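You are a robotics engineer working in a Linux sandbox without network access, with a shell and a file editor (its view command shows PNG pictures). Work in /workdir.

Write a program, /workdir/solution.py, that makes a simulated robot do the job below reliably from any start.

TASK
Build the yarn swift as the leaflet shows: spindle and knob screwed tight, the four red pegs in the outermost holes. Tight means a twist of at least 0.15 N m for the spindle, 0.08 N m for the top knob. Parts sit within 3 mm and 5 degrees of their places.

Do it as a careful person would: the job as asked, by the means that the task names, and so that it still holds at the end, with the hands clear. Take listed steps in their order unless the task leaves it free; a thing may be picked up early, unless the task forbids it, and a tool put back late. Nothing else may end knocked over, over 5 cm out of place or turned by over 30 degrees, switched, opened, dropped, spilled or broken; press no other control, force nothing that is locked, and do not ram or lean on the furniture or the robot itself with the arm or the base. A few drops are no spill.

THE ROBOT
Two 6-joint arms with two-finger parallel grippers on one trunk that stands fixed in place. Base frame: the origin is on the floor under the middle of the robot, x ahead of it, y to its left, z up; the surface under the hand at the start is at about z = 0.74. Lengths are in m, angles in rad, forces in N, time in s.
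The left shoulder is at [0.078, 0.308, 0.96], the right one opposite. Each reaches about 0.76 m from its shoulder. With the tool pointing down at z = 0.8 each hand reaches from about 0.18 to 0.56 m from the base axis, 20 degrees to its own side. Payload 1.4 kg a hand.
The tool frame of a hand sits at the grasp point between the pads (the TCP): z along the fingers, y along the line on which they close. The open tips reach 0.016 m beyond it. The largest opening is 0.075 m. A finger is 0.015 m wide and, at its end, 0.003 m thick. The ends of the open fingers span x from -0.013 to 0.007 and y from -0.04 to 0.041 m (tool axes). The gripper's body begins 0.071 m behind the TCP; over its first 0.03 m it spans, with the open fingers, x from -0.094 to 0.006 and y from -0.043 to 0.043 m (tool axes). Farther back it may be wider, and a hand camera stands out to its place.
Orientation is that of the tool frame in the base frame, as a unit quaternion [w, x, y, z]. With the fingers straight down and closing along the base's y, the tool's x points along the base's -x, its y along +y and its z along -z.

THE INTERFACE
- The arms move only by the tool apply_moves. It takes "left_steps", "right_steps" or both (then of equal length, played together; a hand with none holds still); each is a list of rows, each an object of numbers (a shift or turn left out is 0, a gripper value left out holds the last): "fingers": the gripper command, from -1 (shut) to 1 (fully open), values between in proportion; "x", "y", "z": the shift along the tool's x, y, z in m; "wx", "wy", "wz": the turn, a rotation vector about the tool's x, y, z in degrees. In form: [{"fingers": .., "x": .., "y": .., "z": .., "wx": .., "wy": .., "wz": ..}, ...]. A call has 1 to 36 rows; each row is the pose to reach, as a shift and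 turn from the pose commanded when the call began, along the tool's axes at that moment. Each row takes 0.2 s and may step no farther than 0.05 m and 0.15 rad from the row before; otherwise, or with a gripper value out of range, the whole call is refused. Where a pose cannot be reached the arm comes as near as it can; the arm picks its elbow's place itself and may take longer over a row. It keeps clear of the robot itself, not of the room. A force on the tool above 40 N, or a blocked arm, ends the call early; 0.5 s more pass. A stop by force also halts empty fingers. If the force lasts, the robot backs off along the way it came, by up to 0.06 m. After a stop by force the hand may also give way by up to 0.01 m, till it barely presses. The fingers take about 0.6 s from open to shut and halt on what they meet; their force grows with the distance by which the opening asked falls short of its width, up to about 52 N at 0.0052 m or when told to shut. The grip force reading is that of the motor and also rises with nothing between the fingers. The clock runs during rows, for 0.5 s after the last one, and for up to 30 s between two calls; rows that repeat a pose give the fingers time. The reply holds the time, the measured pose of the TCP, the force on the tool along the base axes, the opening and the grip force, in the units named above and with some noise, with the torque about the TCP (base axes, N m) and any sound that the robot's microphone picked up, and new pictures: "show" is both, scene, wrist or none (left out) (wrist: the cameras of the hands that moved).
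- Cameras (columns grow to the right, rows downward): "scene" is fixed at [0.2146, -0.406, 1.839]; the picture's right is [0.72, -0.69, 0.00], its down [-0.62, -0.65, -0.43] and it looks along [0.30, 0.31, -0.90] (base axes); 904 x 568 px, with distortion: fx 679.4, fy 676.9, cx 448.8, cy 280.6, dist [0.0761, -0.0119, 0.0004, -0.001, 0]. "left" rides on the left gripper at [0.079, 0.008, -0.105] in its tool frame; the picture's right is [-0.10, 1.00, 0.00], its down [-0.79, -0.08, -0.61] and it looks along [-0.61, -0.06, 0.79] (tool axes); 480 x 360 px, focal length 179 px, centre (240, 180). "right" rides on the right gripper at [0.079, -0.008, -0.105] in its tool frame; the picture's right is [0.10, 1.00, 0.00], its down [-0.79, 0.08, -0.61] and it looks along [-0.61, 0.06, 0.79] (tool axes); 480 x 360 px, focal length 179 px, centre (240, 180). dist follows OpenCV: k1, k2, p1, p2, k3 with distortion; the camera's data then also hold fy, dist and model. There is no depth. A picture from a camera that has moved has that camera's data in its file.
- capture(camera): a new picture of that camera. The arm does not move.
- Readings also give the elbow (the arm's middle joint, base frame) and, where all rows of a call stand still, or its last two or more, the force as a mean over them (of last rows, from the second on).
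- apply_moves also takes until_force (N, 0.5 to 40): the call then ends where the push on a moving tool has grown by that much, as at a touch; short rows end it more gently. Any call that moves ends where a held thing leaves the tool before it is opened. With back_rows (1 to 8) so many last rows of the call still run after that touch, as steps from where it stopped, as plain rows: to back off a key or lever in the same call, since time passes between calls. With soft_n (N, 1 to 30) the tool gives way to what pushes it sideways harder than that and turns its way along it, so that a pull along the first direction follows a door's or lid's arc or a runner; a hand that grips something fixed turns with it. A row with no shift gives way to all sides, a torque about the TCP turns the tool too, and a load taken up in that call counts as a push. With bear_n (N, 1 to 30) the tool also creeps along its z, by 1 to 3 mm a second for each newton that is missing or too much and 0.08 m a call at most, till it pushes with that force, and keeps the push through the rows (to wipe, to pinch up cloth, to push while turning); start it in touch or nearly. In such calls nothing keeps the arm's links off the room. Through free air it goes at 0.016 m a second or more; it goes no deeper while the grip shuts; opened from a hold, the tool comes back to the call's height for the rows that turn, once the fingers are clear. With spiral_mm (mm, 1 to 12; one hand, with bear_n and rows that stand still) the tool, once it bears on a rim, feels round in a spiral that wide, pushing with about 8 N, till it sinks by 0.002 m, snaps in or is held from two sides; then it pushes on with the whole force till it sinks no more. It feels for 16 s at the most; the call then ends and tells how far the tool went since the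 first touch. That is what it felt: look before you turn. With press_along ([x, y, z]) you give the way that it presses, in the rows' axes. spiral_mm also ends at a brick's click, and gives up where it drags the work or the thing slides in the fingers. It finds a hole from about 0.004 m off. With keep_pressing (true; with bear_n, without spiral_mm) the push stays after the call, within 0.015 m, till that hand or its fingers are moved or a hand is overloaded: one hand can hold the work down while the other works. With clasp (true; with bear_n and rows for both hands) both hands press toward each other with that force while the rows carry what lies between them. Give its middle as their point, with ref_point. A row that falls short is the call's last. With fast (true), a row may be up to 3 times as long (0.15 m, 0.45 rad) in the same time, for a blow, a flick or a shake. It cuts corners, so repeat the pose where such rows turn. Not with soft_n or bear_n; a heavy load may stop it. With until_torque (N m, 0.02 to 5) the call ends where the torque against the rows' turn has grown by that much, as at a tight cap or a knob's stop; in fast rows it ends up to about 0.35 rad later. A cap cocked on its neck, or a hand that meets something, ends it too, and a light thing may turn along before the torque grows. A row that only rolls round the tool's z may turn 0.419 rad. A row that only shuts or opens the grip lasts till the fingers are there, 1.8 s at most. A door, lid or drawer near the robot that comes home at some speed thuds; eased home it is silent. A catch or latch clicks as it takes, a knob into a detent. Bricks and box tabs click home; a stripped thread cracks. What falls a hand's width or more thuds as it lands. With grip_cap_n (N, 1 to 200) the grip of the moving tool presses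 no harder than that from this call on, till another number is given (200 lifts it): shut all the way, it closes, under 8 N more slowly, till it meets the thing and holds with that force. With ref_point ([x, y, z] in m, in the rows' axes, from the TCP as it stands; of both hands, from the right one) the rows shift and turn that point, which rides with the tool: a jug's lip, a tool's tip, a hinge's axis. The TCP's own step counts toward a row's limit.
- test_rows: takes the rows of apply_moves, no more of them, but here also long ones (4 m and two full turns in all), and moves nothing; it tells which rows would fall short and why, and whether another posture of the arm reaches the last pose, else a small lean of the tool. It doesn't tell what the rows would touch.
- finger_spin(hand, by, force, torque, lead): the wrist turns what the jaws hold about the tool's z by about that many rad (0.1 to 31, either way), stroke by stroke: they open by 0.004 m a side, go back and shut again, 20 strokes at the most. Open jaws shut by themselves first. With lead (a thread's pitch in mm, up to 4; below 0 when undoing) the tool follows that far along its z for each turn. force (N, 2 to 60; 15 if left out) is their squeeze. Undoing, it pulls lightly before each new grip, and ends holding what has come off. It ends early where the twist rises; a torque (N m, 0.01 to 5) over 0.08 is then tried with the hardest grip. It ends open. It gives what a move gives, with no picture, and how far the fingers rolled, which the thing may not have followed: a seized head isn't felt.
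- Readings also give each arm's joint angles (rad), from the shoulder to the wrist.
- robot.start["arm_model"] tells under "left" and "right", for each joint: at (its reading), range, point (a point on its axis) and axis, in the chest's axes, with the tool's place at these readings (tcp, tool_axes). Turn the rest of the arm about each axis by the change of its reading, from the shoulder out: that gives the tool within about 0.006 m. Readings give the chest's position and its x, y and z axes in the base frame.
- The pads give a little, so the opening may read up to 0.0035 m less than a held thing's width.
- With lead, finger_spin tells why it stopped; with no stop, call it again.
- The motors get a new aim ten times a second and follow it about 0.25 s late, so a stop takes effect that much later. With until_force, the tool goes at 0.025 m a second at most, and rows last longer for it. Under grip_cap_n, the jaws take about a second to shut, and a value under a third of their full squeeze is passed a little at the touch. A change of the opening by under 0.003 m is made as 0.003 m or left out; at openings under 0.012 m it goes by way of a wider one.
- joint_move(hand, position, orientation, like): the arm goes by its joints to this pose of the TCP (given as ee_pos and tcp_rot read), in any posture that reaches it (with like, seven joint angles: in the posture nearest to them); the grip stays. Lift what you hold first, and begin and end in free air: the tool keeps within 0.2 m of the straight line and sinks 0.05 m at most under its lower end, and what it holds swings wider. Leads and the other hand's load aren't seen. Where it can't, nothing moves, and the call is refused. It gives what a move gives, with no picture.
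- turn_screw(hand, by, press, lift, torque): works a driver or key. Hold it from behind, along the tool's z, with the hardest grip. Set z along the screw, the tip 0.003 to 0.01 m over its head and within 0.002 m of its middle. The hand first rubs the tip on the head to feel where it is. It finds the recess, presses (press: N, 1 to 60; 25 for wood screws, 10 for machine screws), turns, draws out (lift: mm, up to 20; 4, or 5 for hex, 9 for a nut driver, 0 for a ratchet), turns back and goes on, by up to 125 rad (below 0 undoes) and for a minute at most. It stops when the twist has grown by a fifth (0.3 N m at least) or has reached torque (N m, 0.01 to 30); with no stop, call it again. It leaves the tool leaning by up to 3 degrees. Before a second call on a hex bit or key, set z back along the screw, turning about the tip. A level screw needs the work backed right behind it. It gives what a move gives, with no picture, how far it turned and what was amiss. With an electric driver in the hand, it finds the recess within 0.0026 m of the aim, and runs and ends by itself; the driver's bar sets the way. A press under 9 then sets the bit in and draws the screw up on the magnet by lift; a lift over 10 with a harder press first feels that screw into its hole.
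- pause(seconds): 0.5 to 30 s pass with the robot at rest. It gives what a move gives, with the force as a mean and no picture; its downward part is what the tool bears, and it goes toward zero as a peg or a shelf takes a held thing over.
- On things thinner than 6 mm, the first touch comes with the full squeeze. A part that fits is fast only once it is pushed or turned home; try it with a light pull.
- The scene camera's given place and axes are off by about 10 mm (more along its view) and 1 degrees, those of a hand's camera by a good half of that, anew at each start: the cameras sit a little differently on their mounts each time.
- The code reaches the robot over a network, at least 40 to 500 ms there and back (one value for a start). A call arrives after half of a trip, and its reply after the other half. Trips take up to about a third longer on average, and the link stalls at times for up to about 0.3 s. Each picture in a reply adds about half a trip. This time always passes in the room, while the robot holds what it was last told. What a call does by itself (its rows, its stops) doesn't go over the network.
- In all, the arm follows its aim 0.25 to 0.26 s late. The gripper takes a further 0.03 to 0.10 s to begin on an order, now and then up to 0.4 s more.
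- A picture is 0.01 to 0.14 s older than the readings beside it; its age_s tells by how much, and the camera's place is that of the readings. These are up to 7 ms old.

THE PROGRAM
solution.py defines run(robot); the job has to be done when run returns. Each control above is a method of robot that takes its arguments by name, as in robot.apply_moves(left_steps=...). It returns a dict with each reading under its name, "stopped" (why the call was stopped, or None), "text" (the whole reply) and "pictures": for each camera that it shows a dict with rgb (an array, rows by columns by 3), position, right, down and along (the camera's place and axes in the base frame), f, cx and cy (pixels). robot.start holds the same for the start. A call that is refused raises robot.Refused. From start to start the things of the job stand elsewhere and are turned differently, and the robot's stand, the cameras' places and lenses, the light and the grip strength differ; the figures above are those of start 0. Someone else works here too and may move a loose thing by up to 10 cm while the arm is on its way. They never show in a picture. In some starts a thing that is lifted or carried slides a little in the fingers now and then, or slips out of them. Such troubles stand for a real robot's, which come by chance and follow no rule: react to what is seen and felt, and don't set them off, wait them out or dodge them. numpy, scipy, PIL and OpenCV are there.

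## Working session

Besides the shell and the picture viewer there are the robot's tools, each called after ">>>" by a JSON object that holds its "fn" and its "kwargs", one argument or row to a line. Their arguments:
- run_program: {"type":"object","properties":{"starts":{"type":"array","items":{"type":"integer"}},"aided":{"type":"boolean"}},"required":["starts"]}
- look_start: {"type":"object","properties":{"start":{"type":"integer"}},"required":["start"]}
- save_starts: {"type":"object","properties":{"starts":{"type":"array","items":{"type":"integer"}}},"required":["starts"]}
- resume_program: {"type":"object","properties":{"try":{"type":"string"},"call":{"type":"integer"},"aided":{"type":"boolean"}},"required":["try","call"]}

Start 0 reads:
time: 0.0
left_ee_pos: [0.2874, 0.4239, 0.9658]
left_tcp_rot: [-0.002, 0.0, 1.0, 0.004]
left_force: [-0.3, 0.1, -0.4]
left_wrist_torque: [0.02, 0.01, 0.01]
left_gripper_width: 0.075
left_gripper_force: 0.0
left_joint angles: [-0.422, 0.101, 0.0, 1.777, 1.264, 1.581, -0.422]
left_elbow: [0.1021, 0.3191, 1.2229]
right_ee_pos: [0.3425, -0.1945, 0.9691]
right_tcp_rot: [-0.001, 0.0, 1.0, 0.003]
right_force: [0.0, 0.6, -0.1]
right_wrist_torque: [-0.01, 0.03, 0.03]
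right_gripper_width: 0.075
right_gripper_force: 0.0
right_joint angles: [0.309, 0.272, 0.0, 1.559, 1.311, 1.566, 0.311]
right_elbow: [0.147, -0.2717, 1.2141]
chest position: [0.0, -0.0001, 0.9601]
chest axes: [[1.0, 0.0, 0.0], [0.0, 1.0, 0.0], [0.0, 0.0, 1.0]]
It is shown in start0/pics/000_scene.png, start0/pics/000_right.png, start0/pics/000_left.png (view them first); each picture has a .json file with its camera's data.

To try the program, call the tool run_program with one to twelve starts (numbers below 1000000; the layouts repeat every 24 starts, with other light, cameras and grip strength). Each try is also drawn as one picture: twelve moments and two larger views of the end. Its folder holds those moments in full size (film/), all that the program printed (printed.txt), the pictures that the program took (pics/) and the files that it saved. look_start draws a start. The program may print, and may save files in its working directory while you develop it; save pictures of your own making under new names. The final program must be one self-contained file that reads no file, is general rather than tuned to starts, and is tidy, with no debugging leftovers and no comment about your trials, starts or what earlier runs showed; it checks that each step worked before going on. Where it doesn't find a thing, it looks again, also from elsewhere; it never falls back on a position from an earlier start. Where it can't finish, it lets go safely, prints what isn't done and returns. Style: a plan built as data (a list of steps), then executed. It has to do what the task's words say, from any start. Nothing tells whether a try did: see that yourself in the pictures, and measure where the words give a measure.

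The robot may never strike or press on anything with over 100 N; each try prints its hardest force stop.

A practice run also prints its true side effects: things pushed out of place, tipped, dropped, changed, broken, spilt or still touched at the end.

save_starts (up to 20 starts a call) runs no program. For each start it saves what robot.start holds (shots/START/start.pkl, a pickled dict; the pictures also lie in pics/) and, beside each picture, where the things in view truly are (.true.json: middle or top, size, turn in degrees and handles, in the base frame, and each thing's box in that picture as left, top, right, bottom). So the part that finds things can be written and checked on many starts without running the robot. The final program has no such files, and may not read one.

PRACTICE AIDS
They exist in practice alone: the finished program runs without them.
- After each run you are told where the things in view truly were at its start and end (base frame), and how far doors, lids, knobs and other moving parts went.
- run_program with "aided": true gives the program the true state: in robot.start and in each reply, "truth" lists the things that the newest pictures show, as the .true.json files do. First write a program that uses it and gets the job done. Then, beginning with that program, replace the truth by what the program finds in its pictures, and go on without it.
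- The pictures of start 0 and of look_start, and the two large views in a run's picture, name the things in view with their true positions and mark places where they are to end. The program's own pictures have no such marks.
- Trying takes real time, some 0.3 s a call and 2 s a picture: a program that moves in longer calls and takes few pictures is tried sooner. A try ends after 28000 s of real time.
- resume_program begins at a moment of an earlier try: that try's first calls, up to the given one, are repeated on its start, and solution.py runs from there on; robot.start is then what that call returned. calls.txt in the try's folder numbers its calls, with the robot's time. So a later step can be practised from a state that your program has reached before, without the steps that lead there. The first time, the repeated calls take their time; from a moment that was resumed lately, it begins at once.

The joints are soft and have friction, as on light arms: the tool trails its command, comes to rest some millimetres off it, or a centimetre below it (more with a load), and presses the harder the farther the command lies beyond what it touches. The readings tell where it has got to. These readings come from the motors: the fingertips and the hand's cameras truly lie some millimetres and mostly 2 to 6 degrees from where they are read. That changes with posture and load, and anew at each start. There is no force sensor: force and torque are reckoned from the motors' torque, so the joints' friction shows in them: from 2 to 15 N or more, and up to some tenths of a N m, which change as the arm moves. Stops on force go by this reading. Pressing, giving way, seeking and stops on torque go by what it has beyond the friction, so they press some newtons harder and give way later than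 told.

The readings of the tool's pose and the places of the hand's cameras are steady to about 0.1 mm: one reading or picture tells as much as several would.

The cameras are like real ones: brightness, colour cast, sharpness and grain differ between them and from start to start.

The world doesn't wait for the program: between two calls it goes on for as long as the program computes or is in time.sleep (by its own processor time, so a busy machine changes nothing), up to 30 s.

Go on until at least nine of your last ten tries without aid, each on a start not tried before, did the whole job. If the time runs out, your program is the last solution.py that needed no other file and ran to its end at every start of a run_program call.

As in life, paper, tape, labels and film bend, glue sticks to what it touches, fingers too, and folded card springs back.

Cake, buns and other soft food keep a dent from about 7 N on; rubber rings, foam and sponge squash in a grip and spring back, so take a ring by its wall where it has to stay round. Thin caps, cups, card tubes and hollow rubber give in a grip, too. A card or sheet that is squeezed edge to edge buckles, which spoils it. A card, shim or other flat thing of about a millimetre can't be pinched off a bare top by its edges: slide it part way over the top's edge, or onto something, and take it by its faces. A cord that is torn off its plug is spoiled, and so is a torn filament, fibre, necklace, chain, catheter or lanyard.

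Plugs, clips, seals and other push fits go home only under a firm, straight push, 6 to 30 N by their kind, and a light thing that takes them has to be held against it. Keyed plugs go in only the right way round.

```bash
cd /workdir; ls -laR . | head -50; cat start0/pics/*.json; nproc; free -g; python3 -V
```

```text
.:
total 16
drwxr-xr-x  4 agent agent 4096 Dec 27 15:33 .
drwxr-xr-x 22 root  root  4096 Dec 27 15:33 ..
drwxr-xr-x  2 agent agent 4096 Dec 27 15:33 pics
drwxr-xr-x  3 agent agent 4096 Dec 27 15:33 start0

./pics:
total 8
drwxr-xr-x 2 agent agent 4096 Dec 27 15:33 .
drwxr-xr-x 4 agent agent 4096 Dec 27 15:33 ..

./start0:
total 12
drwxr-xr-x 3 agent agent 4096 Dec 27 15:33 .
drwxr-xr-x 4 agent agent 4096 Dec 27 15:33 ..
drwxr-xr-x 2 agent agent 4096 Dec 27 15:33 pics

./start0/pics:
total 1160
drwxr-xr-x 2 agent agent   4096 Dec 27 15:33 .
drwxr-xr-x 3 agent agent   4096 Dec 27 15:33 ..
-rw-r--r-- 1 agent agent    197 Jan  1  1970 000_left.json
-rw-r--r-- 1 agent agent 241231 Jan  1  1970 000_left.png
-rw-r--r-- 1 agent agent    195 Jan  1  1970 000_right.json
-rw-r--r-- 1 agent agent 249942 Jan  1  1970 000_right.png
-rw-r--r-- 1 agent agent    274 Jan  1  1970 000_scene.json
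-rw-r--r-- 1 agent agent 671161 Jan  1  1970 000_scene.png
{"position": [0.2088, 0.4301, 1.0714], "right": [0.0978, 0.9952, 0.0056], "down": [0.7898, -0.0811, 0.608], "along": [0.6056, -0.055, -0.7939], "f": 179.4, "cx": 240.0, "cy": 180.0, "age_s": 0.045}{"position": [0.2632, -0.202, 1.0746], "right": [-0.0957, 0.9954, 0.0034], "down": [0.7889, 0.0738, 0.61], "along": [0.6071, 0.061, -0.7923], "f": 179.4, "cx": 240.0, "cy": 180.0, "age_s": 0.029}{"position": [0.2146, -0.406, 1.839], "right": [0.7215, -0.6924, 0.0], "down": [-0.6235, -0.6496, -0.435], "along": [0.3012, 0.3139, -0.9004], "f": 679.4, "cx": 448.8, "cy": 280.6, "fy": 676.9, "dist": [0.0761, -0.0119, 0.0004, -0.001, 0], "model": "radial", "age_s": 0.039}2
               total        used        free      shared  buff/cache   available
Mem:               3           0           3           0           0           3
Swap:              0           0           0
Python 3.13.15
```

View /workdir/start0/pics/000_scene.png

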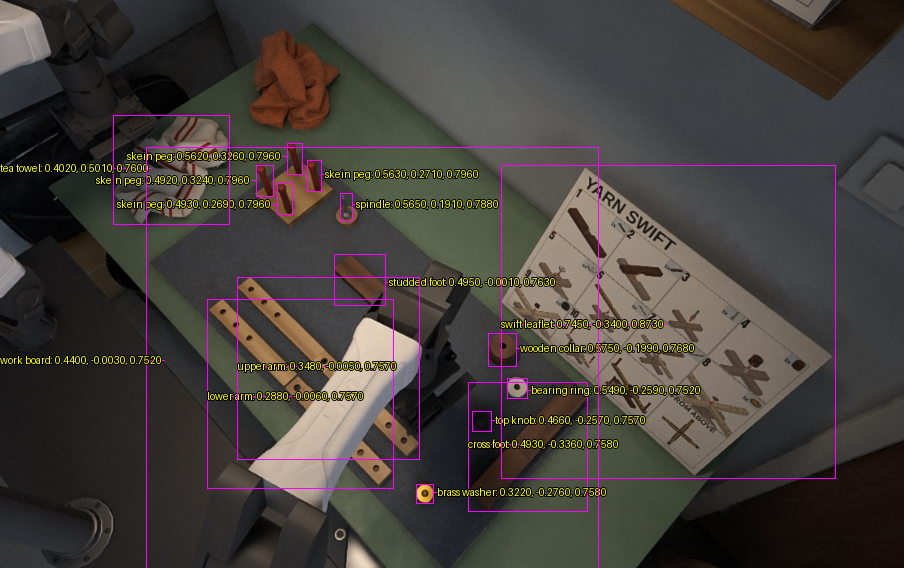

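View /workdir/start0/pics/000_right.png

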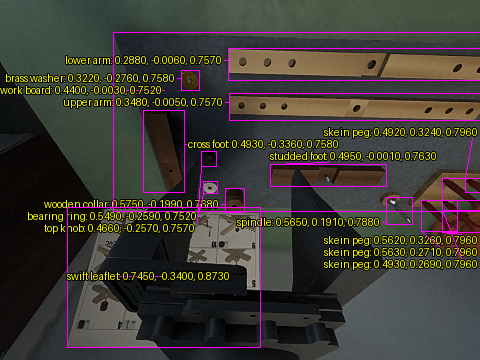

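View /workdir/start0/pics/000_left.png

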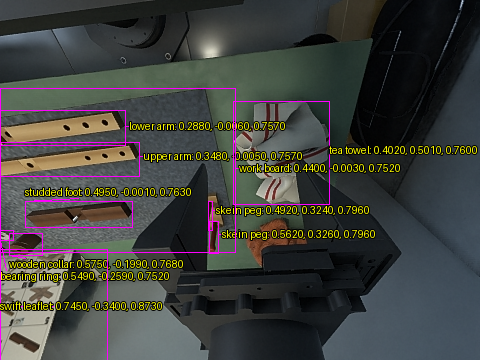

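>>> {"fn": "save_starts", "kwargs": {
  "starts": [0,1,2,3,4,5,6,7,8,9,10,11,12,13,14,15,16,17,18,19]
}}

```text
shots/0: start.pkl, pics/000_scene.true.json, pics/000_right.true.json, pics/000_left.true.json
shots/1: start.pkl, pics/000_scene.true.json, pics/000_right.true.json, pics/000_left.true.json
shots/2: start.pkl, pics/000_scene.true.json, pics/000_right.true.json, pics/000_left.true.json
shots/3: start.pkl, pics/000_scene.true.json, pics/000_right.true.json, pics/000_left.true.json
shots/4: start.pkl, pics/000_scene.true.json, pics/000_right.true.json, pics/000_left.true.json
shots/5: start.pkl, pics/000_scene.true.json, pics/000_right.true.json, pics/000_left.true.json
shots/6: start.pkl, pics/000_scene.true.json, pics/000_right.true.json, pics/000_left.true.json
shots/7: start.pkl, pics/000_scene.true.json, pics/000_right.true.json, pics/000_left.true.json
shots/8: start.pkl, pics/000_scene.true.json, pics/000_right.true.json, pics/000_left.true.json
shots/9: start.pkl, pics/000_scene.true.json, pics/000_right.true.json, pics/000_left.true.json
shots/10: start.pkl, pics/000_scene.true.json, pics/000_right.true.json, pics/000_left.true.json
shots/11: start.pkl, pics/000_scene.true.json, pics/000_right.true.json, pics/000_left.true.json
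shots/12: start.pkl, pics/000_scene.true.json, pics/000_right.true.json, pics/000_left.true.json
shots/13: start.pkl, pics/000_scene.true.json, pics/000_right.true.json, pics/000_left.true.json
shots/14: start.pkl, pics/000_scene.true.json, pics/000_right.true.json, pics/000_left.true.json
shots/15: start.pkl, pics/000_scene.true.json, pics/000_right.true.json, pics/000_left.true.json
shots/16: start.pkl, pics/000_scene.true.json, pics/000_right.true.json, pics/000_left.true.json
shots/17: start.pkl, pics/000_scene.true.json, pics/000_right.true.json, pics/000_left.true.json
shots/18: start.pkl, pics/000_scene.true.json, pics/000_right.true.json, pics/000_left.true.json
shots/19: start.pkl, pics/000_scene.true.json, pics/000_right.true.json, pics/000_left.true.json
```

>>> {"fn": "save_starts", "kwargs": {
  "starts": [20,21,22,23]
}}

```text
shots/20: start.pkl, pics/000_scene.true.json, pics/000_right.true.json, pics/000_left.true.json
shots/21: start.pkl, pics/000_scene.true.json, pics/000_right.true.json, pics/000_left.true.json
shots/22: start.pkl, pics/000_scene.true.json, pics/000_right.true.json, pics/000_left.true.json
shots/23: start.pkl, pics/000_scene.true.json, pics/000_right.true.json, pics/000_left.true.json
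```

```bash
cd /workdir; ls -R shots/0; cat shots/0/pics/000_scene.true.json; python3 -c "
import pickle
s=pickle.load(open('shots/0/start.pkl','rb'))
for k,v in s.items():
    if k=='pictures':
        for c,p in v.items(): print(c,{a:(b if a!='rgb' else b.shape) for a,b in p.items()})
    else: print(k,':',v)
"; pip list 2>/dev/null
```

```text
shots/0:
pics
start.pkl

shots/0/pics:
000_left.json
000_left.png
000_left.true.json
000_right.json
000_right.png
000_right.true.json
000_scene.json
000_scene.png
000_scene.true.json
{"time_s": 0.0, "things": [{"name": "studded foot", "centre": [0.495, -0.001, 0.763], "size": [0.24, 0.04, 0.031], "yaw": -89.0, "tilt": 0, "foot_top_z": [0.748, 0.779], "box": [334, 254, 385, 305]}, {"name": "cross foot", "centre": [0.493, -0.336, 0.758], "size": [0.24, 0.04, 0.02], "yaw": 1.0, "tilt": 0, "foot_top_z": [0.748, 0.768], "box": [468, 382, 587, 511]}, {"name": "wooden collar", "centre": [0.575, -0.199, 0.768], "size": [0.044, 0.044, 0.04], "yaw": -89.0, "tilt": 0, "foot_top_z": [0.748, 0.788], "box": [488, 333, 516, 366]}, {"name": "bearing ring", "centre": [0.549, -0.259, 0.752], "size": [0.034, 0.034, 0.008], "yaw": 30.0, "tilt": 0, "foot_top_z": [0.748, 0.756], "box": [507, 378, 527, 398]}, {"name": "lower arm", "centre": [0.288, -0.006, 0.757], "size": [0.42, 0.028, 0.018], "yaw": -89.0, "tilt": 0, "foot_top_z": [0.748, 0.766], "box": [207, 299, 393, 488]}, {"name": "upper arm", "centre": [0.348, -0.005, 0.757], "size": [0.42, 0.028, 0.018], "yaw": -89.0, "tilt": 0, "foot_top_z": [0.748, 0.766], "box": [237, 277, 419, 459]}, {"name": "brass washer", "centre": [0.322, -0.276, 0.758], "size": [0.027, 0.027, 0.003], "yaw": -89.0, "tilt": 0, "foot_top_z": [0.757, 0.76], "box": [416, 484, 433, 503]}, {"name": "skein peg", "centre": [0.562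, 0.326, 0.796], "size": [0.014, 0.014, 0.096], "yaw": -89.0, "tilt": 0, "foot_top_z": [0.748, 0.844], "box": [287, 143, 302, 174]}, {"name": "skein peg", "centre": [0.492, 0.324, 0.796], "size": [0.014, 0.014, 0.096], "yaw": -89.0, "tilt": 0, "foot_top_z": [0.748, 0.844], "box": [256, 165, 273, 196]}, {"name": "skein peg", "centre": [0.563, 0.271, 0.796], "size": [0.014, 0.014, 0.096], "yaw": -89.0, "tilt": 0, "foot_top_z": [0.748, 0.844], "box": [307, 160, 321, 191]}, {"name": "skein peg", "centre": [0.493, 0.269, 0.796], "size": [0.014, 0.014, 0.096], "yaw": -89.0, "tilt": 0, "foot_top_z": [0.748, 0.844], "box": [277, 183, 292, 214]}, {"name": "spindle", "centre": [0.565, 0.191, 0.788], "size": [0.02, 0.02, 0.08], "yaw": -89.0, "tilt": 0, "foot_top_z": [0.748, 0.828], "box": [340, 193, 352, 220]}, {"name": "top knob", "centre": [0.466, -0.257, 0.757], "size": [0.03, 0.03, 0.019], "yaw": -89.0, "tilt": 0, "foot_top_z": [0.748, 0.767], "box": [472, 411, 491, 431]}, {"name": "tea towel", "centre": [0.402, 0.501, 0.76], "corners": [[0.481, 0.608, 0.742], [0.291, 0.536, 0.744], [0.348, 0.399, 0.752], [0.508, 0.473, 0.767]], "top_z": 0.797, "own_corners": [[0.445, 0.488, 0.741], [0.481, 0.608, 0.742], [0.404, 0.588, 0.742], [0.287, 0.444, 0.741]], "lies_open": 0.24, "box": [113, 115, 229, 224]}, {"name": "work board", "centre": [0.44, -0.003, 0.752], "size": [0.74, 0.36, 0.025], "yaw": -89.0, "tilt": 0, "foot_top_z": [0.74, 0.765], "box": [146, 147, 598, 573]}, {"name": "swift leaflet", "centre": [0.745, -0.34, 0.873], "size": [0.42, 0.193, 0.265], "yaw": -90.0, "tilt": 0, "foot_top_z": [0.74, 1.005], "box": [501, 165, 835, 478]}]}stopped : None
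text : time: 0.0
left_ee_pos: [0.2874, 0.4239, 0.9658]
left_tcp_rot: [-0.002, 0.0, 1.0, 0.004]
left_force: [-0.3, 0.1, -0.4]
left_wrist_torque: [0.02, 0.01, 0.01]
left_gripper_width: 0.075
left_gripper_force: 0.0
left_joint angles: [-0.422, 0.101, 0.0, 1.777, 1.264, 1.581, -0.422]
left_elbow: [0.1021, 0.3191, 1.2229]
right_ee_pos: [0.3425, -0.1945, 0.9691]
right_tcp_rot: [-0.001, 0.0, 1.0, 0.003]
right_force: [0.0, 0.6, -0.1]
right_wrist_torque: [-0.01, 0.03, 0.03]
right_gripper_width: 0.075
right_gripper_force: 0.0
right_joint angles: [0.309, 0.272, 0.0, 1.559, 1.311, 1.566, 0.311]
right_elbow: [0.147, -0.2717, 1.2141]
chest position: [0.0, -0.0001, 0.9601]
chest axes: [[1.0, 0.0, 0.0], [0.0, 1.0, 0.0], [0.0, 0.0, 1.0]]
time : 0.0
left_ee_pos : [0.2874, 0.4239, 0.9658]
left_tcp_rot : [-0.002, 0.0, 1.0, 0.004]
left_force : [-0.3, 0.1, -0.4]
left_wrist_torque : [0.02, 0.01, 0.01]
left_gripper_width : 0.075
left_gripper_force : 0.0
left_joint angles : [-0.422, 0.101, 0.0, 1.777, 1.264, 1.581, -0.422]
left_elbow : [0.1021, 0.3191, 1.2229]
right_ee_pos : [0.3425, -0.1945, 0.9691]
right_tcp_rot : [-0.001, 0.0, 1.0, 0.003]
right_force : [0.0, 0.6, -0.1]
right_wrist_torque : [-0.01, 0.03, 0.03]
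right_gripper_width : 0.075
right_gripper_force : 0.0
right_joint angles : [0.309, 0.272, 0.0, 1.559, 1.311, 1.566, 0.311]
right_elbow : [0.147, -0.2717, 1.2141]
chest position : [0.0, -0.0001, 0.9601]
chest axes : [[1.0, 0.0, 0.0], [0.0, 1.0, 0.0], [0.0, 0.0, 1.0]]
scene {'position': array([ 0.2146, -0.406 ,  1.839 ]), 'right': array([ 0.7215, -0.6924,  0.    ]), 'down': array([-0.6235, -0.6496, -0.435 ]), 'along': array([ 0.3012,  0.3139, -0.9004]), 'f': 679.4, 'cx': 448.8, 'cy': 280.6, 'fy': 676.9, 'dist': array([ 0.0761, -0.0119,  0.0004, -0.001 ,  0.    ]), 'model': 'radial', 'age_s': 0.039, 'rgb': (568, 904, 3)}
right {'position': array([ 0.2632, -0.202 ,  1.0746]), 'right': array([-0.0957,  0.9954,  0.0034]), 'down': array([0.7889, 0.0738, 0.61  ]), 'along': array([ 0.6071,  0.061 , -0.7923]), 'f': 179.4, 'cx': 240.0, 'cy': 180.0, 'age_s': 0.029, 'rgb': (360, 480, 3)}
left {'position': array([0.2088, 0.4301, 1.0714]), 'right': array([0.0978, 0.9952, 0.0056]), 'down': array([ 0.7898, -0.0811,  0.608 ]), 'along': array([ 0.6056, -0.055 , -0.7939]), 'f': 179.4, 'cx': 240.0, 'cy': 180.0, 'age_s': 0.045, 'rgb': (360, 480, 3)}
arm_model : {'left': {'at': [-0.42254, 0.10071, 0.0, 1.77709, 1.26414, 1.5804, -0.42167], 'range': [[-2.58309, 3.01942], [-1.53589, 2.05949], [0.0, 0.0], [0.03491, 3.05433], [-1.53589, 1.53589], [0.03491, 3.10669], [-2.05949, 2.05949]], 'point': [[0.06, 0.3, -0.0409], [0.0783, 0.3082, 0.0], [0.0783, 0.3082, 0.0], [0.1025, 0.3191, 0.2627], [0.332, 0.4223, 0.2458], [0.368, 0.4385, 0.1718], [0.3318, 0.4226, 0.1365]], 'axis': [[0.0, 0.0, -1.0], [-0.41, 0.9121, 0.0], [0.0, 0.0, 0.0], [-0.41, 0.9121, 0.0], [-0.41, 0.9121, 0.0], [0.9121, 0.41, -0.0004], [0.0043, -0.0086, 1.0]], 'slides': [False, False, False, False, False, False, False], 'tcp': [0.2873,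 0.4237, 0.0057], 'tool_axes': [[-1.0, -0.0008, 0.0043], [-0.0007, 1.0, 0.0086], [-0.0043, 0.0086, -1.0]]}, 'right': {'at': [0.30945, 0.2721, 0.0, 1.55893, 1.31127, 1.56504, 0.30997], 'range': [[-2.58309, 3.01942], [-1.53589, 2.05949], [0.0, 0.0], [0.03491, 3.05433], [-1.53589, 1.53589], [0.03491, 3.10669], [-2.05949, 2.05949]], 'point': [[0.06, -0.3, -0.0409], [0.079, -0.2939, 0.0], [0.079, -0.2939, 0.0], [0.1466, -0.2723, 0.2543], [0.3868, -0.1955, 0.2492], [0.4244, -0.1835, 0.1752], [0.3867, -0.1954, 0.1399]], 'axis': [[0.0, 0.0, 1.0], [-0.3045, 0.9525, 0.0], [0.0, 0.0, 0.0], [-0.3045, 0.9525, 0.0], [-0.3045, 0.9525, 0.0], [-0.9525, -0.3045, 0.0006], [-0.0024, 0.0053, -1.0]], 'slides': [False, False, False, False, False, False, False], 'tcp': [0.3424, -0.1946, 0.0091], 'tool_axes': [[-1.0, 0.0005, 0.0024], [0.0005, 1.0, 0.0053], [-0.0024, 0.0053, -1.0]]}}
```

View /workdir/shots/0/pics/000_scene.png

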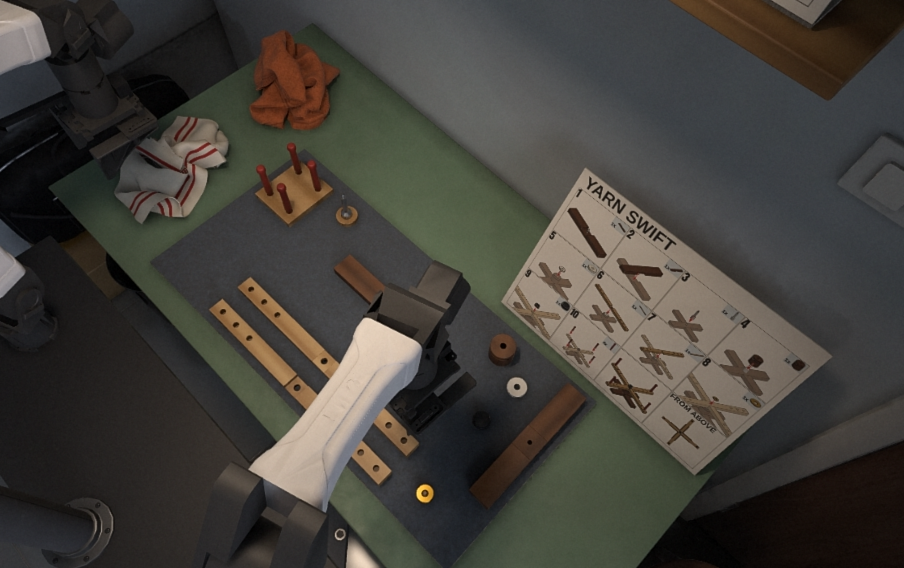

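```bash
cd /workdir; mkdir -p tmp; cat > tmp/a.py <<'E'
import cv2, numpy as np, json
im=cv2.imread('shots/0/pics/000_scene.png')
src=np.float32([[585,168],[831,356],[696,475],[502,301]])
H=cv2.getPerspectiveTransform(src,np.float32([[0,0],[1400,0],[1400,1000],[0,1000]]))
cv2.imwrite('tmp/leaf.png',cv2.convertScaleAbs(cv2.warpPerspective(im,H,(1400,1000),flags=cv2.INTER_CUBIC),alpha=1.6))
for k in range(2):
    ims=[cv2.resize(cv2.imread(f'shots/{i}/pics/000_scene.png'),(602,378),interpolation=cv2.INTER_AREA) for i in range(12*k,12*k+12)]
    for j,im in enumerate(ims): cv2.putText(im,str(12*k+j),(5,25),0,0.9,(0,255,255),2)
    cv2.imwrite(f'tmp/all{k}.png',np.vstack([np.hstack(ims[r*3:r*3+3]) for r in range(4)]))
for i in range(24):
    t=json.load(open(f'shots/{i}/pics/000_scene.true.json'))['things']
    print(i,' | '.join(f"{x['name'][:9]} {x['centre'][0]:.3f},{x['centre'][1]:.3f},{x['centre'][2]:.3f},{x.get('yaw',0):.0f}" for x in t))
E
python3 tmp/a.py
```

```text
0 studded f 0.495,-0.001,0.763,-89 | cross foo 0.493,-0.336,0.758,1 | wooden co 0.575,-0.199,0.768,-89 | bearing r 0.549,-0.259,0.752,30 | lower arm 0.288,-0.006,0.757,-89 | upper arm 0.348,-0.005,0.757,-89 | brass was 0.322,-0.276,0.758,-89 | skein peg 0.562,0.326,0.796,-89 | skein peg 0.492,0.324,0.796,-89 | skein peg 0.563,0.271,0.796,-89 | skein peg 0.493,0.269,0.796,-89 | spindle 0.565,0.191,0.788,-89 | top knob 0.466,-0.257,0.757,-89 | tea towel 0.402,0.501,0.760,0 | work boar 0.440,-0.003,0.752,-89 | swift lea 0.745,-0.340,0.873,-90
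1 studded f 0.485,0.000,0.763,-90 | cross foo 0.512,-0.352,0.758,-178 | wooden co 0.556,-0.158,0.768,-5 | bearing r 0.365,-0.437,0.744,-1 | lower arm 0.278,0.000,0.757,-90 | upper arm 0.338,0.000,0.757,-90 | brass was 0.305,-0.270,0.758,-90 | skein peg 0.560,0.325,0.796,-90 | skein peg 0.490,0.325,0.796,-90 | skein peg 0.560,0.270,0.796,-90 | skein peg 0.490,0.270,0.796,-90 | spindle 0.560,0.190,0.788,-90 | top knob 0.450,-0.255,0.757,-90 | tea towel 0.402,0.501,0.760,0 | work boar 0.430,0.000,0.752,-90 | swift lea 0.745,-0.340,0.873,-90
2 studded f 0.485,0.050,0.763,-90 | cross foo 0.475,-0.285,0.758,0 | wooden co 0.588,-0.089,0.768,11 | bearing r 0.453,-0.370,0.744,-128 | lower arm 0.278,0.050,0.757,-90 | upper arm 0.338,0.050,0.757,-90 | brass was 0.305,-0.220,0.758,-90 | skein peg 0.560,0.375,0.796,-90 | skein peg 0.490,0.375,0.796,-90 | skein peg 0.560,0.320,0.796,-90 | skein peg 0.490,0.320,0.796,-90 | spindle 0.560,0.240,0.788,-90 | top knob 0.450,-0.205,0.757,-90 | tea towel 0.402,0.551,0.760,0 | work boar 0.430,0.050,0.752,-90
3 studded f 0.435,0.050,0.763,-90 | cross foo 0.425,-0.285,0.758,0 | wooden co 0.537,-0.084,0.768,22 | bearing r 0.526,-0.217,0.752,-130 | lower arm 0.228,0.050,0.757,-90 | upper arm 0.288,0.050,0.757,-90 | brass was 0.255,-0.220,0.758,-90 | skein peg 0.510,0.375,0.796,-90 | skein peg 0.440,0.375,0.796,-90 | skein peg 0.510,0.320,0.796,-90 | skein peg 0.440,0.320,0.796,-90 | spindle 0.510,0.240,0.788,-90 | top knob 0.400,-0.205,0.757,-90 | tea towel 0.352,0.551,0.760,0 | work boar 0.380,0.050,0.752,-90 | swift lea 0.688,-0.290,0.873,-90
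4 studded f 0.442,0.061,0.763,-89 | cross foo 0.438,-0.274,0.758,1 | wooden co 0.532,-0.084,0.768,81 | bearing r 0.530,-0.359,0.744,-66 | lower arm 0.235,0.057,0.757,-89 | upper arm 0.295,0.058,0.757,-89 | brass was 0.266,-0.212,0.758,-89 | skein peg 0.511,0.387,0.796,-89 | skein peg 0.441,0.386,0.796,-89 | skein peg 0.512,0.332,0.796,-89 | skein peg 0.442,0.331,0.796,-89 | spindle 0.513,0.252,0.788,-89 | top knob 0.411,-0.195,0.757,-89 | tea towel 0.352,0.551,0.760,0 | work boar 0.387,0.060,0.752,-89 | swift lea 0.695,-0.290,0.873,-90
5 studded f 0.537,0.060,0.763,-91 | cross foo 0.519,-0.275,0.758,-1 | wooden co 0.473,-0.052,0.768,-4 | bearing r 0.510,-0.366,0.744,-124 | lower arm 0.330,0.065,0.757,-91 | upper arm 0.390,0.064,0.757,-91 | brass was 0.350,-0.206,0.758,-91 | skein peg 0.620,0.383,0.796,-91 | skein peg 0.551,0.385,0.796,-91 | skein peg 0.619,0.328,0.796,-91 | skein peg 0.549,0.330,0.796,-91 | spindle 0.617,0.248,0.788,-91 | top knob 0.496,-0.194,0.757,-91 | tea towel 0.452,0.551,0.760,0 | work boar 0.482,0.061,0.752,-91
6 studded f 0.494,0.160,0.763,-92 | cross foo 0.407,-0.198,0.758,-11 | wooden co 0.576,-0.023,0.768,-33 | bearing r 0.549,-0.108,0.752,-92 | lower arm 0.287,0.167,0.757,-92 | upper arm 0.347,0.165,0.757,-92 | brass was 0.304,-0.104,0.758,-92 | skein peg 0.580,0.482,0.796,-92 | skein peg 0.510,0.484,0.796,-92 | skein peg 0.578,0.427,0.796,-92 | skein peg 0.508,0.429,0.796,-92 | spindle 0.575,0.347,0.788,-92 | top knob 0.450,-0.094,0.757,-92 | tea towel 0.402,0.651,0.760,0 | work boar 0.439,0.161,0.752,-92
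7 studded f 0.483,0.013,0.763,-90 | cross foo 0.357,-0.342,0.758,0 | wooden co 0.563,-0.164,0.768,-68 | bearing r 0.546,-0.253,0.752,-90 | lower arm 0.284,0.076,0.757,-87 | upper arm 0.336,0.014,0.757,-90 | brass was 0.301,-0.256,0.758,-90 | skein peg 0.560,0.337,0.796,-90 | skein peg 0.490,0.338,0.796,-90 | skein peg 0.560,0.282,0.796,-90 | skein peg 0.490,0.283,0.796,-90 | spindle 0.559,0.202,0.788,-90 | top knob 0.446,-0.242,0.757,-90 | tea towel 0.402,0.501,0.760,0 | work boar 0.428,0.013,0.752,-90 | swift lea 0.735,-0.313,0.873,-90
8 studded f 0.485,0.000,0.763,-90 | cross foo 0.475,-0.335,0.758,0 | wooden co 0.555,-0.152,0.768,-46 | bearing r 0.550,-0.265,0.752,-90 | lower arm 0.278,0.000,0.757,-90 | upper arm 0.338,0.000,0.757,-90 | brass was 0.305,-0.270,0.758,-90 | skein peg 0.560,0.325,0.796,-90 | skein peg 0.490,0.325,0.796,-90 | skein peg 0.560,0.270,0.796,-90 | skein peg 0.490,0.270,0.796,-90 | spindle 0.560,0.190,0.788,-90 | top knob 0.450,-0.255,0.757,-90 | tea towel 0.402,0.501,0.760,0 | work boar 0.430,0.000,0.752,-90 | swift lea 0.737,-0.325,0.873,-90
9 studded f 0.485,0.000,0.763,-90 | cross foo 0.475,-0.335,0.758,0 | wooden co 0.576,-0.112,0.768,89 | bearing r 0.472,-0.403,0.744,140 | lower arm 0.278,0.000,0.757,-90 | upper arm 0.338,0.000,0.757,-90 | brass was 0.305,-0.270,0.758,-90 | skein peg 0.560,0.325,0.796,-90 | skein peg 0.490,0.325,0.796,-90 | skein peg 0.560,0.270,0.796,-90 | skein peg 0.490,0.270,0.796,-90 | spindle 0.560,0.190,0.788,-90 | top knob 0.450,-0.255,0.757,-90 | tea towel 0.402,0.501,0.760,0 | work boar 0.430,0.000,0.752,-90
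10 studded f 0.491,0.000,0.763,-90 | cross foo 0.481,-0.335,0.758,0 | wooden co 0.577,-0.099,0.768,-174 | bearing r 0.440,-0.422,0.744,-174 | lower arm 0.284,0.001,0.757,-90 | upper arm 0.344,0.001,0.757,-90 | brass was 0.311,-0.269,0.758,-90 | skein peg 0.567,0.325,0.796,-90 | skein peg 0.497,0.325,0.796,-90 | skein peg 0.567,0.270,0.796,-90 | skein peg 0.497,0.270,0.796,-90 | spindle 0.567,0.190,0.788,-90 | top knob 0.456,-0.255,0.757,-90 | tea towel 0.402,0.501,0.760,0 | work boar 0.436,0.000,0.752,-90 | swift lea 0.738,-0.312,0.873,-93
11 studded f 0.485,0.050,0.763,-90 | cross foo 0.475,-0.285,0.758,0 | wooden co 0.567,-0.126,0.768,117 | bearing r 0.541,-0.212,0.752,-2 | lower arm 0.289,0.175,0.757,-88 | upper arm 0.338,0.050,0.757,-90 | brass was 0.305,-0.220,0.758,-90 | skein peg 0.560,0.375,0.796,-90 | skein peg 0.490,0.375,0.796,-90 | skein peg 0.560,0.320,0.796,-90 | skein peg 0.490,0.320,0.796,-90 | spindle 0.560,0.240,0.788,-90 | top knob 0.450,-0.205,0.757,-90 | tea towel 0.402,0.551,0.760,0 | work boar 0.430,0.050,0.752,-90 | swift lea 0.727,-0.283,0.873,-90
12 studded f 0.435,0.050,0.763,-90 | cross foo 0.360,-0.280,0.758,-3 | wooden co 0.539,-0.093,0.768,-89 | bearing r 0.380,-0.388,0.744,-175 | lower arm 0.228,0.050,0.757,-90 | upper arm 0.288,0.050,0.757,-90 | brass was 0.255,-0.220,0.758,-90 | skein peg 0.510,0.375,0.796,-90 | skein peg 0.440,0.375,0.796,-90 | skein peg 0.510,0.320,0.796,-90 | skein peg 0.440,0.320,0.796,-90 | spindle 0.510,0.240,0.788,-90 | top knob 0.400,-0.205,0.757,-90 | tea towel 0.352,0.551,0.760,0 | work boar 0.380,0.050,0.752,-90 | orange t- 0.646,0.558,0.773,0
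13 studded f 0.489,0.056,0.763,-90 | cross foo 0.427,-0.303,0.758,17 | wooden co 0.563,-0.145,0.768,-90 | bearing r 0.553,-0.210,0.752,-90 | lower arm 0.282,0.057,0.757,-90 | upper arm 0.342,0.057,0.757,-90 | brass was 0.308,-0.213,0.758,-90 | skein peg 0.566,0.380,0.796,-90 | skein peg 0.496,0.381,0.796,-90 | skein peg 0.566,0.325,0.796,-90 | skein peg 0.496,0.326,0.796,-90 | spindle 0.565,0.245,0.788,-90 | top knob 0.453,-0.199,0.757,-90 | tea towel 0.402,0.551,0.760,0 | work boar 0.434,0.056,0.752,-90 | swift lea 0.745,-0.290,0.873,-90
14 studded f 0.435,0.160,0.763,-90 | cross foo 0.424,-0.175,0.758,0 | wooden co 0.501,-0.017,0.768,33 | bearing r 0.347,-0.257,0.744,179 | lower arm 0.228,0.161,0.757,-90 | upper arm 0.288,0.161,0.757,-90 | brass was 0.254,-0.109,0.758,-90 | skein peg 0.512,0.485,0.796,-90 | skein peg 0.442,0.485,0.796,-90 | skein peg 0.511,0.430,0.796,-90 | skein peg 0.441,0.430,0.796,-90 | spindle 0.511,0.350,0.788,-90 | top knob 0.399,-0.095,0.757,-90 | work boar 0.380,0.160,0.752,-90 | swift lea 0.688,-0.136,0.873,-88
15 studded f 0.435,0.050,0.763,-90 | cross foo 0.425,-0.285,0.758,0 | wooden co 0.490,-0.116,0.768,-111 | bearing r 0.340,-0.365,0.744,-38 | lower arm 0.225,0.105,0.757,-87 | upper arm 0.288,0.050,0.757,-90 | brass was 0.255,-0.220,0.758,-90 | skein peg 0.510,0.375,0.796,-90 | skein peg 0.440,0.375,0.796,-90 | skein peg 0.510,0.320,0.796,-90 | skein peg 0.440,0.320,0.796,-90 | spindle 0.510,0.240,0.788,-90 | top knob 0.400,-0.205,0.757,-90 | work boar 0.380,0.050,0.752,-90 | swift lea 0.690,-0.273,0.873,-90
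16 studded f 0.485,0.100,0.763,-90 | cross foo 0.475,-0.235,0.758,0 | wooden co 0.580,-0.085,0.768,26 | bearing r 0.559,-0.149,0.752,-157 | lower arm 0.278,0.100,0.757,-90 | upper arm 0.338,0.100,0.757,-90 | brass was 0.305,-0.170,0.758,-90 | skein peg 0.560,0.425,0.796,-90 | skein peg 0.490,0.425,0.796,-90 | skein peg 0.560,0.370,0.796,-90 | skein peg 0.490,0.370,0.796,-90 | spindle 0.560,0.290,0.788,-90 | top knob 0.450,-0.155,0.757,-90 | tea towel 0.402,0.601,0.760,0 | work boar 0.430,0.100,0.752,-90 | swift lea 0.725,-0.228,0.873,-91
17 studded f 0.502,0.059,0.763,-90 | cross foo 0.493,-0.276,0.758,0 | wooden co 0.566,-0.058,0.768,75 | bearing r 0.362,-0.378,0.744,-81 | lower arm 0.295,0.059,0.757,-90 | upper arm 0.355,0.059,0.757,-90 | brass was 0.323,-0.211,0.758,-90 | skein peg 0.576,0.384,0.796,-90 | skein peg 0.506,0.384,0.796,-90 | skein peg 0.576,0.329,0.796,-90 | skein peg 0.506,0.329,0.796,-90 | spindle 0.576,0.249,0.788,-90 | top knob 0.467,-0.196,0.757,-90 | tea towel 0.402,0.551,0.760,0 | work boar 0.447,0.059,0.752,-90
18 studded f 0.442,0.006,0.763,-90 | cross foo 0.433,-0.329,0.758,0 | wooden co 0.510,-0.180,0.768,151 | bearing r 0.508,-0.259,0.752,-90 | lower arm 0.235,0.005,0.757,-90 | upper arm 0.295,0.005,0.757,-90 | brass was 0.263,-0.265,0.758,-90 | skein peg 0.516,0.331,0.796,-90 | skein peg 0.446,0.331,0.796,-90 | skein peg 0.516,0.276,0.796,-90 | skein peg 0.446,0.276,0.796,-90 | spindle 0.516,0.196,0.788,-90 | top knob 0.408,-0.249,0.757,-90 | work boar 0.387,0.005,0.752,-90
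19 studded f 0.441,0.157,0.763,-91 | cross foo 0.428,-0.178,0.758,-1 | wooden co 0.514,0.003,0.768,-105 | bearing r 0.510,-0.117,0.752,178 | lower arm 0.234,0.159,0.757,-91 | upper arm 0.294,0.158,0.757,-91 | brass was 0.258,-0.111,0.758,-91 | skein peg 0.519,0.481,0.796,-91 | skein peg 0.449,0.482,0.796,-91 | skein peg 0.518,0.426,0.796,-91 | skein peg 0.448,0.427,0.796,-91 | spindle 0.518,0.346,0.788,-91 | top knob 0.404,-0.098,0.757,-91 | tea towel 0.352,0.651,0.760,0 | work boar 0.386,0.157,0.752,-91 | swift lea 0.696,-0.102,0.873,-89
20 studded f 0.491,-0.036,0.763,-91 | cross foo 0.473,-0.370,0.758,-1 | wooden co 0.577,-0.219,0.768,-84 | bearing r 0.477,-0.464,0.744,49 | lower arm 0.285,-0.030,0.757,-91 | upper arm 0.345,-0.032,0.757,-91 | brass was 0.305,-0.301,0.758,-91 | skein peg 0.575,0.287,0.796,-91 | skein peg 0.505,0.289,0.796,-91 | skein peg 0.573,0.232,0.796,-91 | skein peg 0.503,0.234,0.796,-91 | spindle 0.571,0.152,0.788,-91 | top knob 0.450,-0.290,0.757,-91 | tea towel 0.402,0.451,0.760,0 | work boar 0.436,-0.034,0.752,-91 | orange t- 0.696,0.458,0.773,0
21 studded f 0.537,0.166,0.763,-92 | cross foo 0.517,-0.169,0.758,-2 | wooden co 0.621,0.019,0.768,-23 | bearing r 0.419,-0.268,0.744,15 | lower arm 0.330,0.172,0.757,-92 | upper arm 0.390,0.170,0.757,-92 | brass was 0.349,-0.098,0.758,-92 | skein peg 0.622,0.488,0.796,-92 | skein peg 0.552,0.491,0.796,-92 | skein peg 0.620,0.434,0.796,-92 | skein peg 0.550,0.436,0.796,-92 | spindle 0.618,0.354,0.788,-92 | top knob 0.494,-0.088,0.757,-92 | tea towel 0.452,0.651,0.760,0
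22 studded f 0.487,0.058,0.763,-91 | cross foo 0.471,-0.277,0.758,-1 | wooden co 0.576,-0.129,0.768,-58 | bearing r 0.535,-0.366,0.744,-29 | lower arm 0.280,0.062,0.757,-91 | upper arm 0.340,0.061,0.757,-91 | brass was 0.302,-0.209,0.758,-91 | skein peg 0.568,0.382,0.796,-91 | skein peg 0.498,0.383,0.796,-91 | skein peg 0.567,0.327,0.796,-91 | skein peg 0.497,0.328,0.796,-91 | spindle 0.565,0.247,0.788,-91 | top knob 0.447,-0.196,0.757,-91 | tea towel 0.402,0.551,0.760,0 | work boar 0.432,0.059,0.752,-91
23 studded f 0.485,0.050,0.763,-90 | cross foo 0.451,-0.286,0.758,3 | wooden co 0.585,-0.207,0.768,-170 | bearing r 0.502,-0.365,0.744,-145 | lower arm 0.278,0.050,0.757,-90 | upper arm 0.338,0.050,0.757,-90 | brass was 0.305,-0.220,0.758,-90 | skein peg 0.560,0.375,0.796,-90 | skein peg 0.490,0.375,0.796,-90 | skein peg 0.560,0.320,0.796,-90 | skein peg 0.490,0.320,0.796,-90 | spindle 0.560,0.240,0.788,-90 | top knob 0.450,-0.205,0.757,-90 | tea towel 0.402,0.551,0.760,0 | work boar 0.430,0.050,0.752,-90 | swift lea 0.740,-0.241,0.873,-87
```

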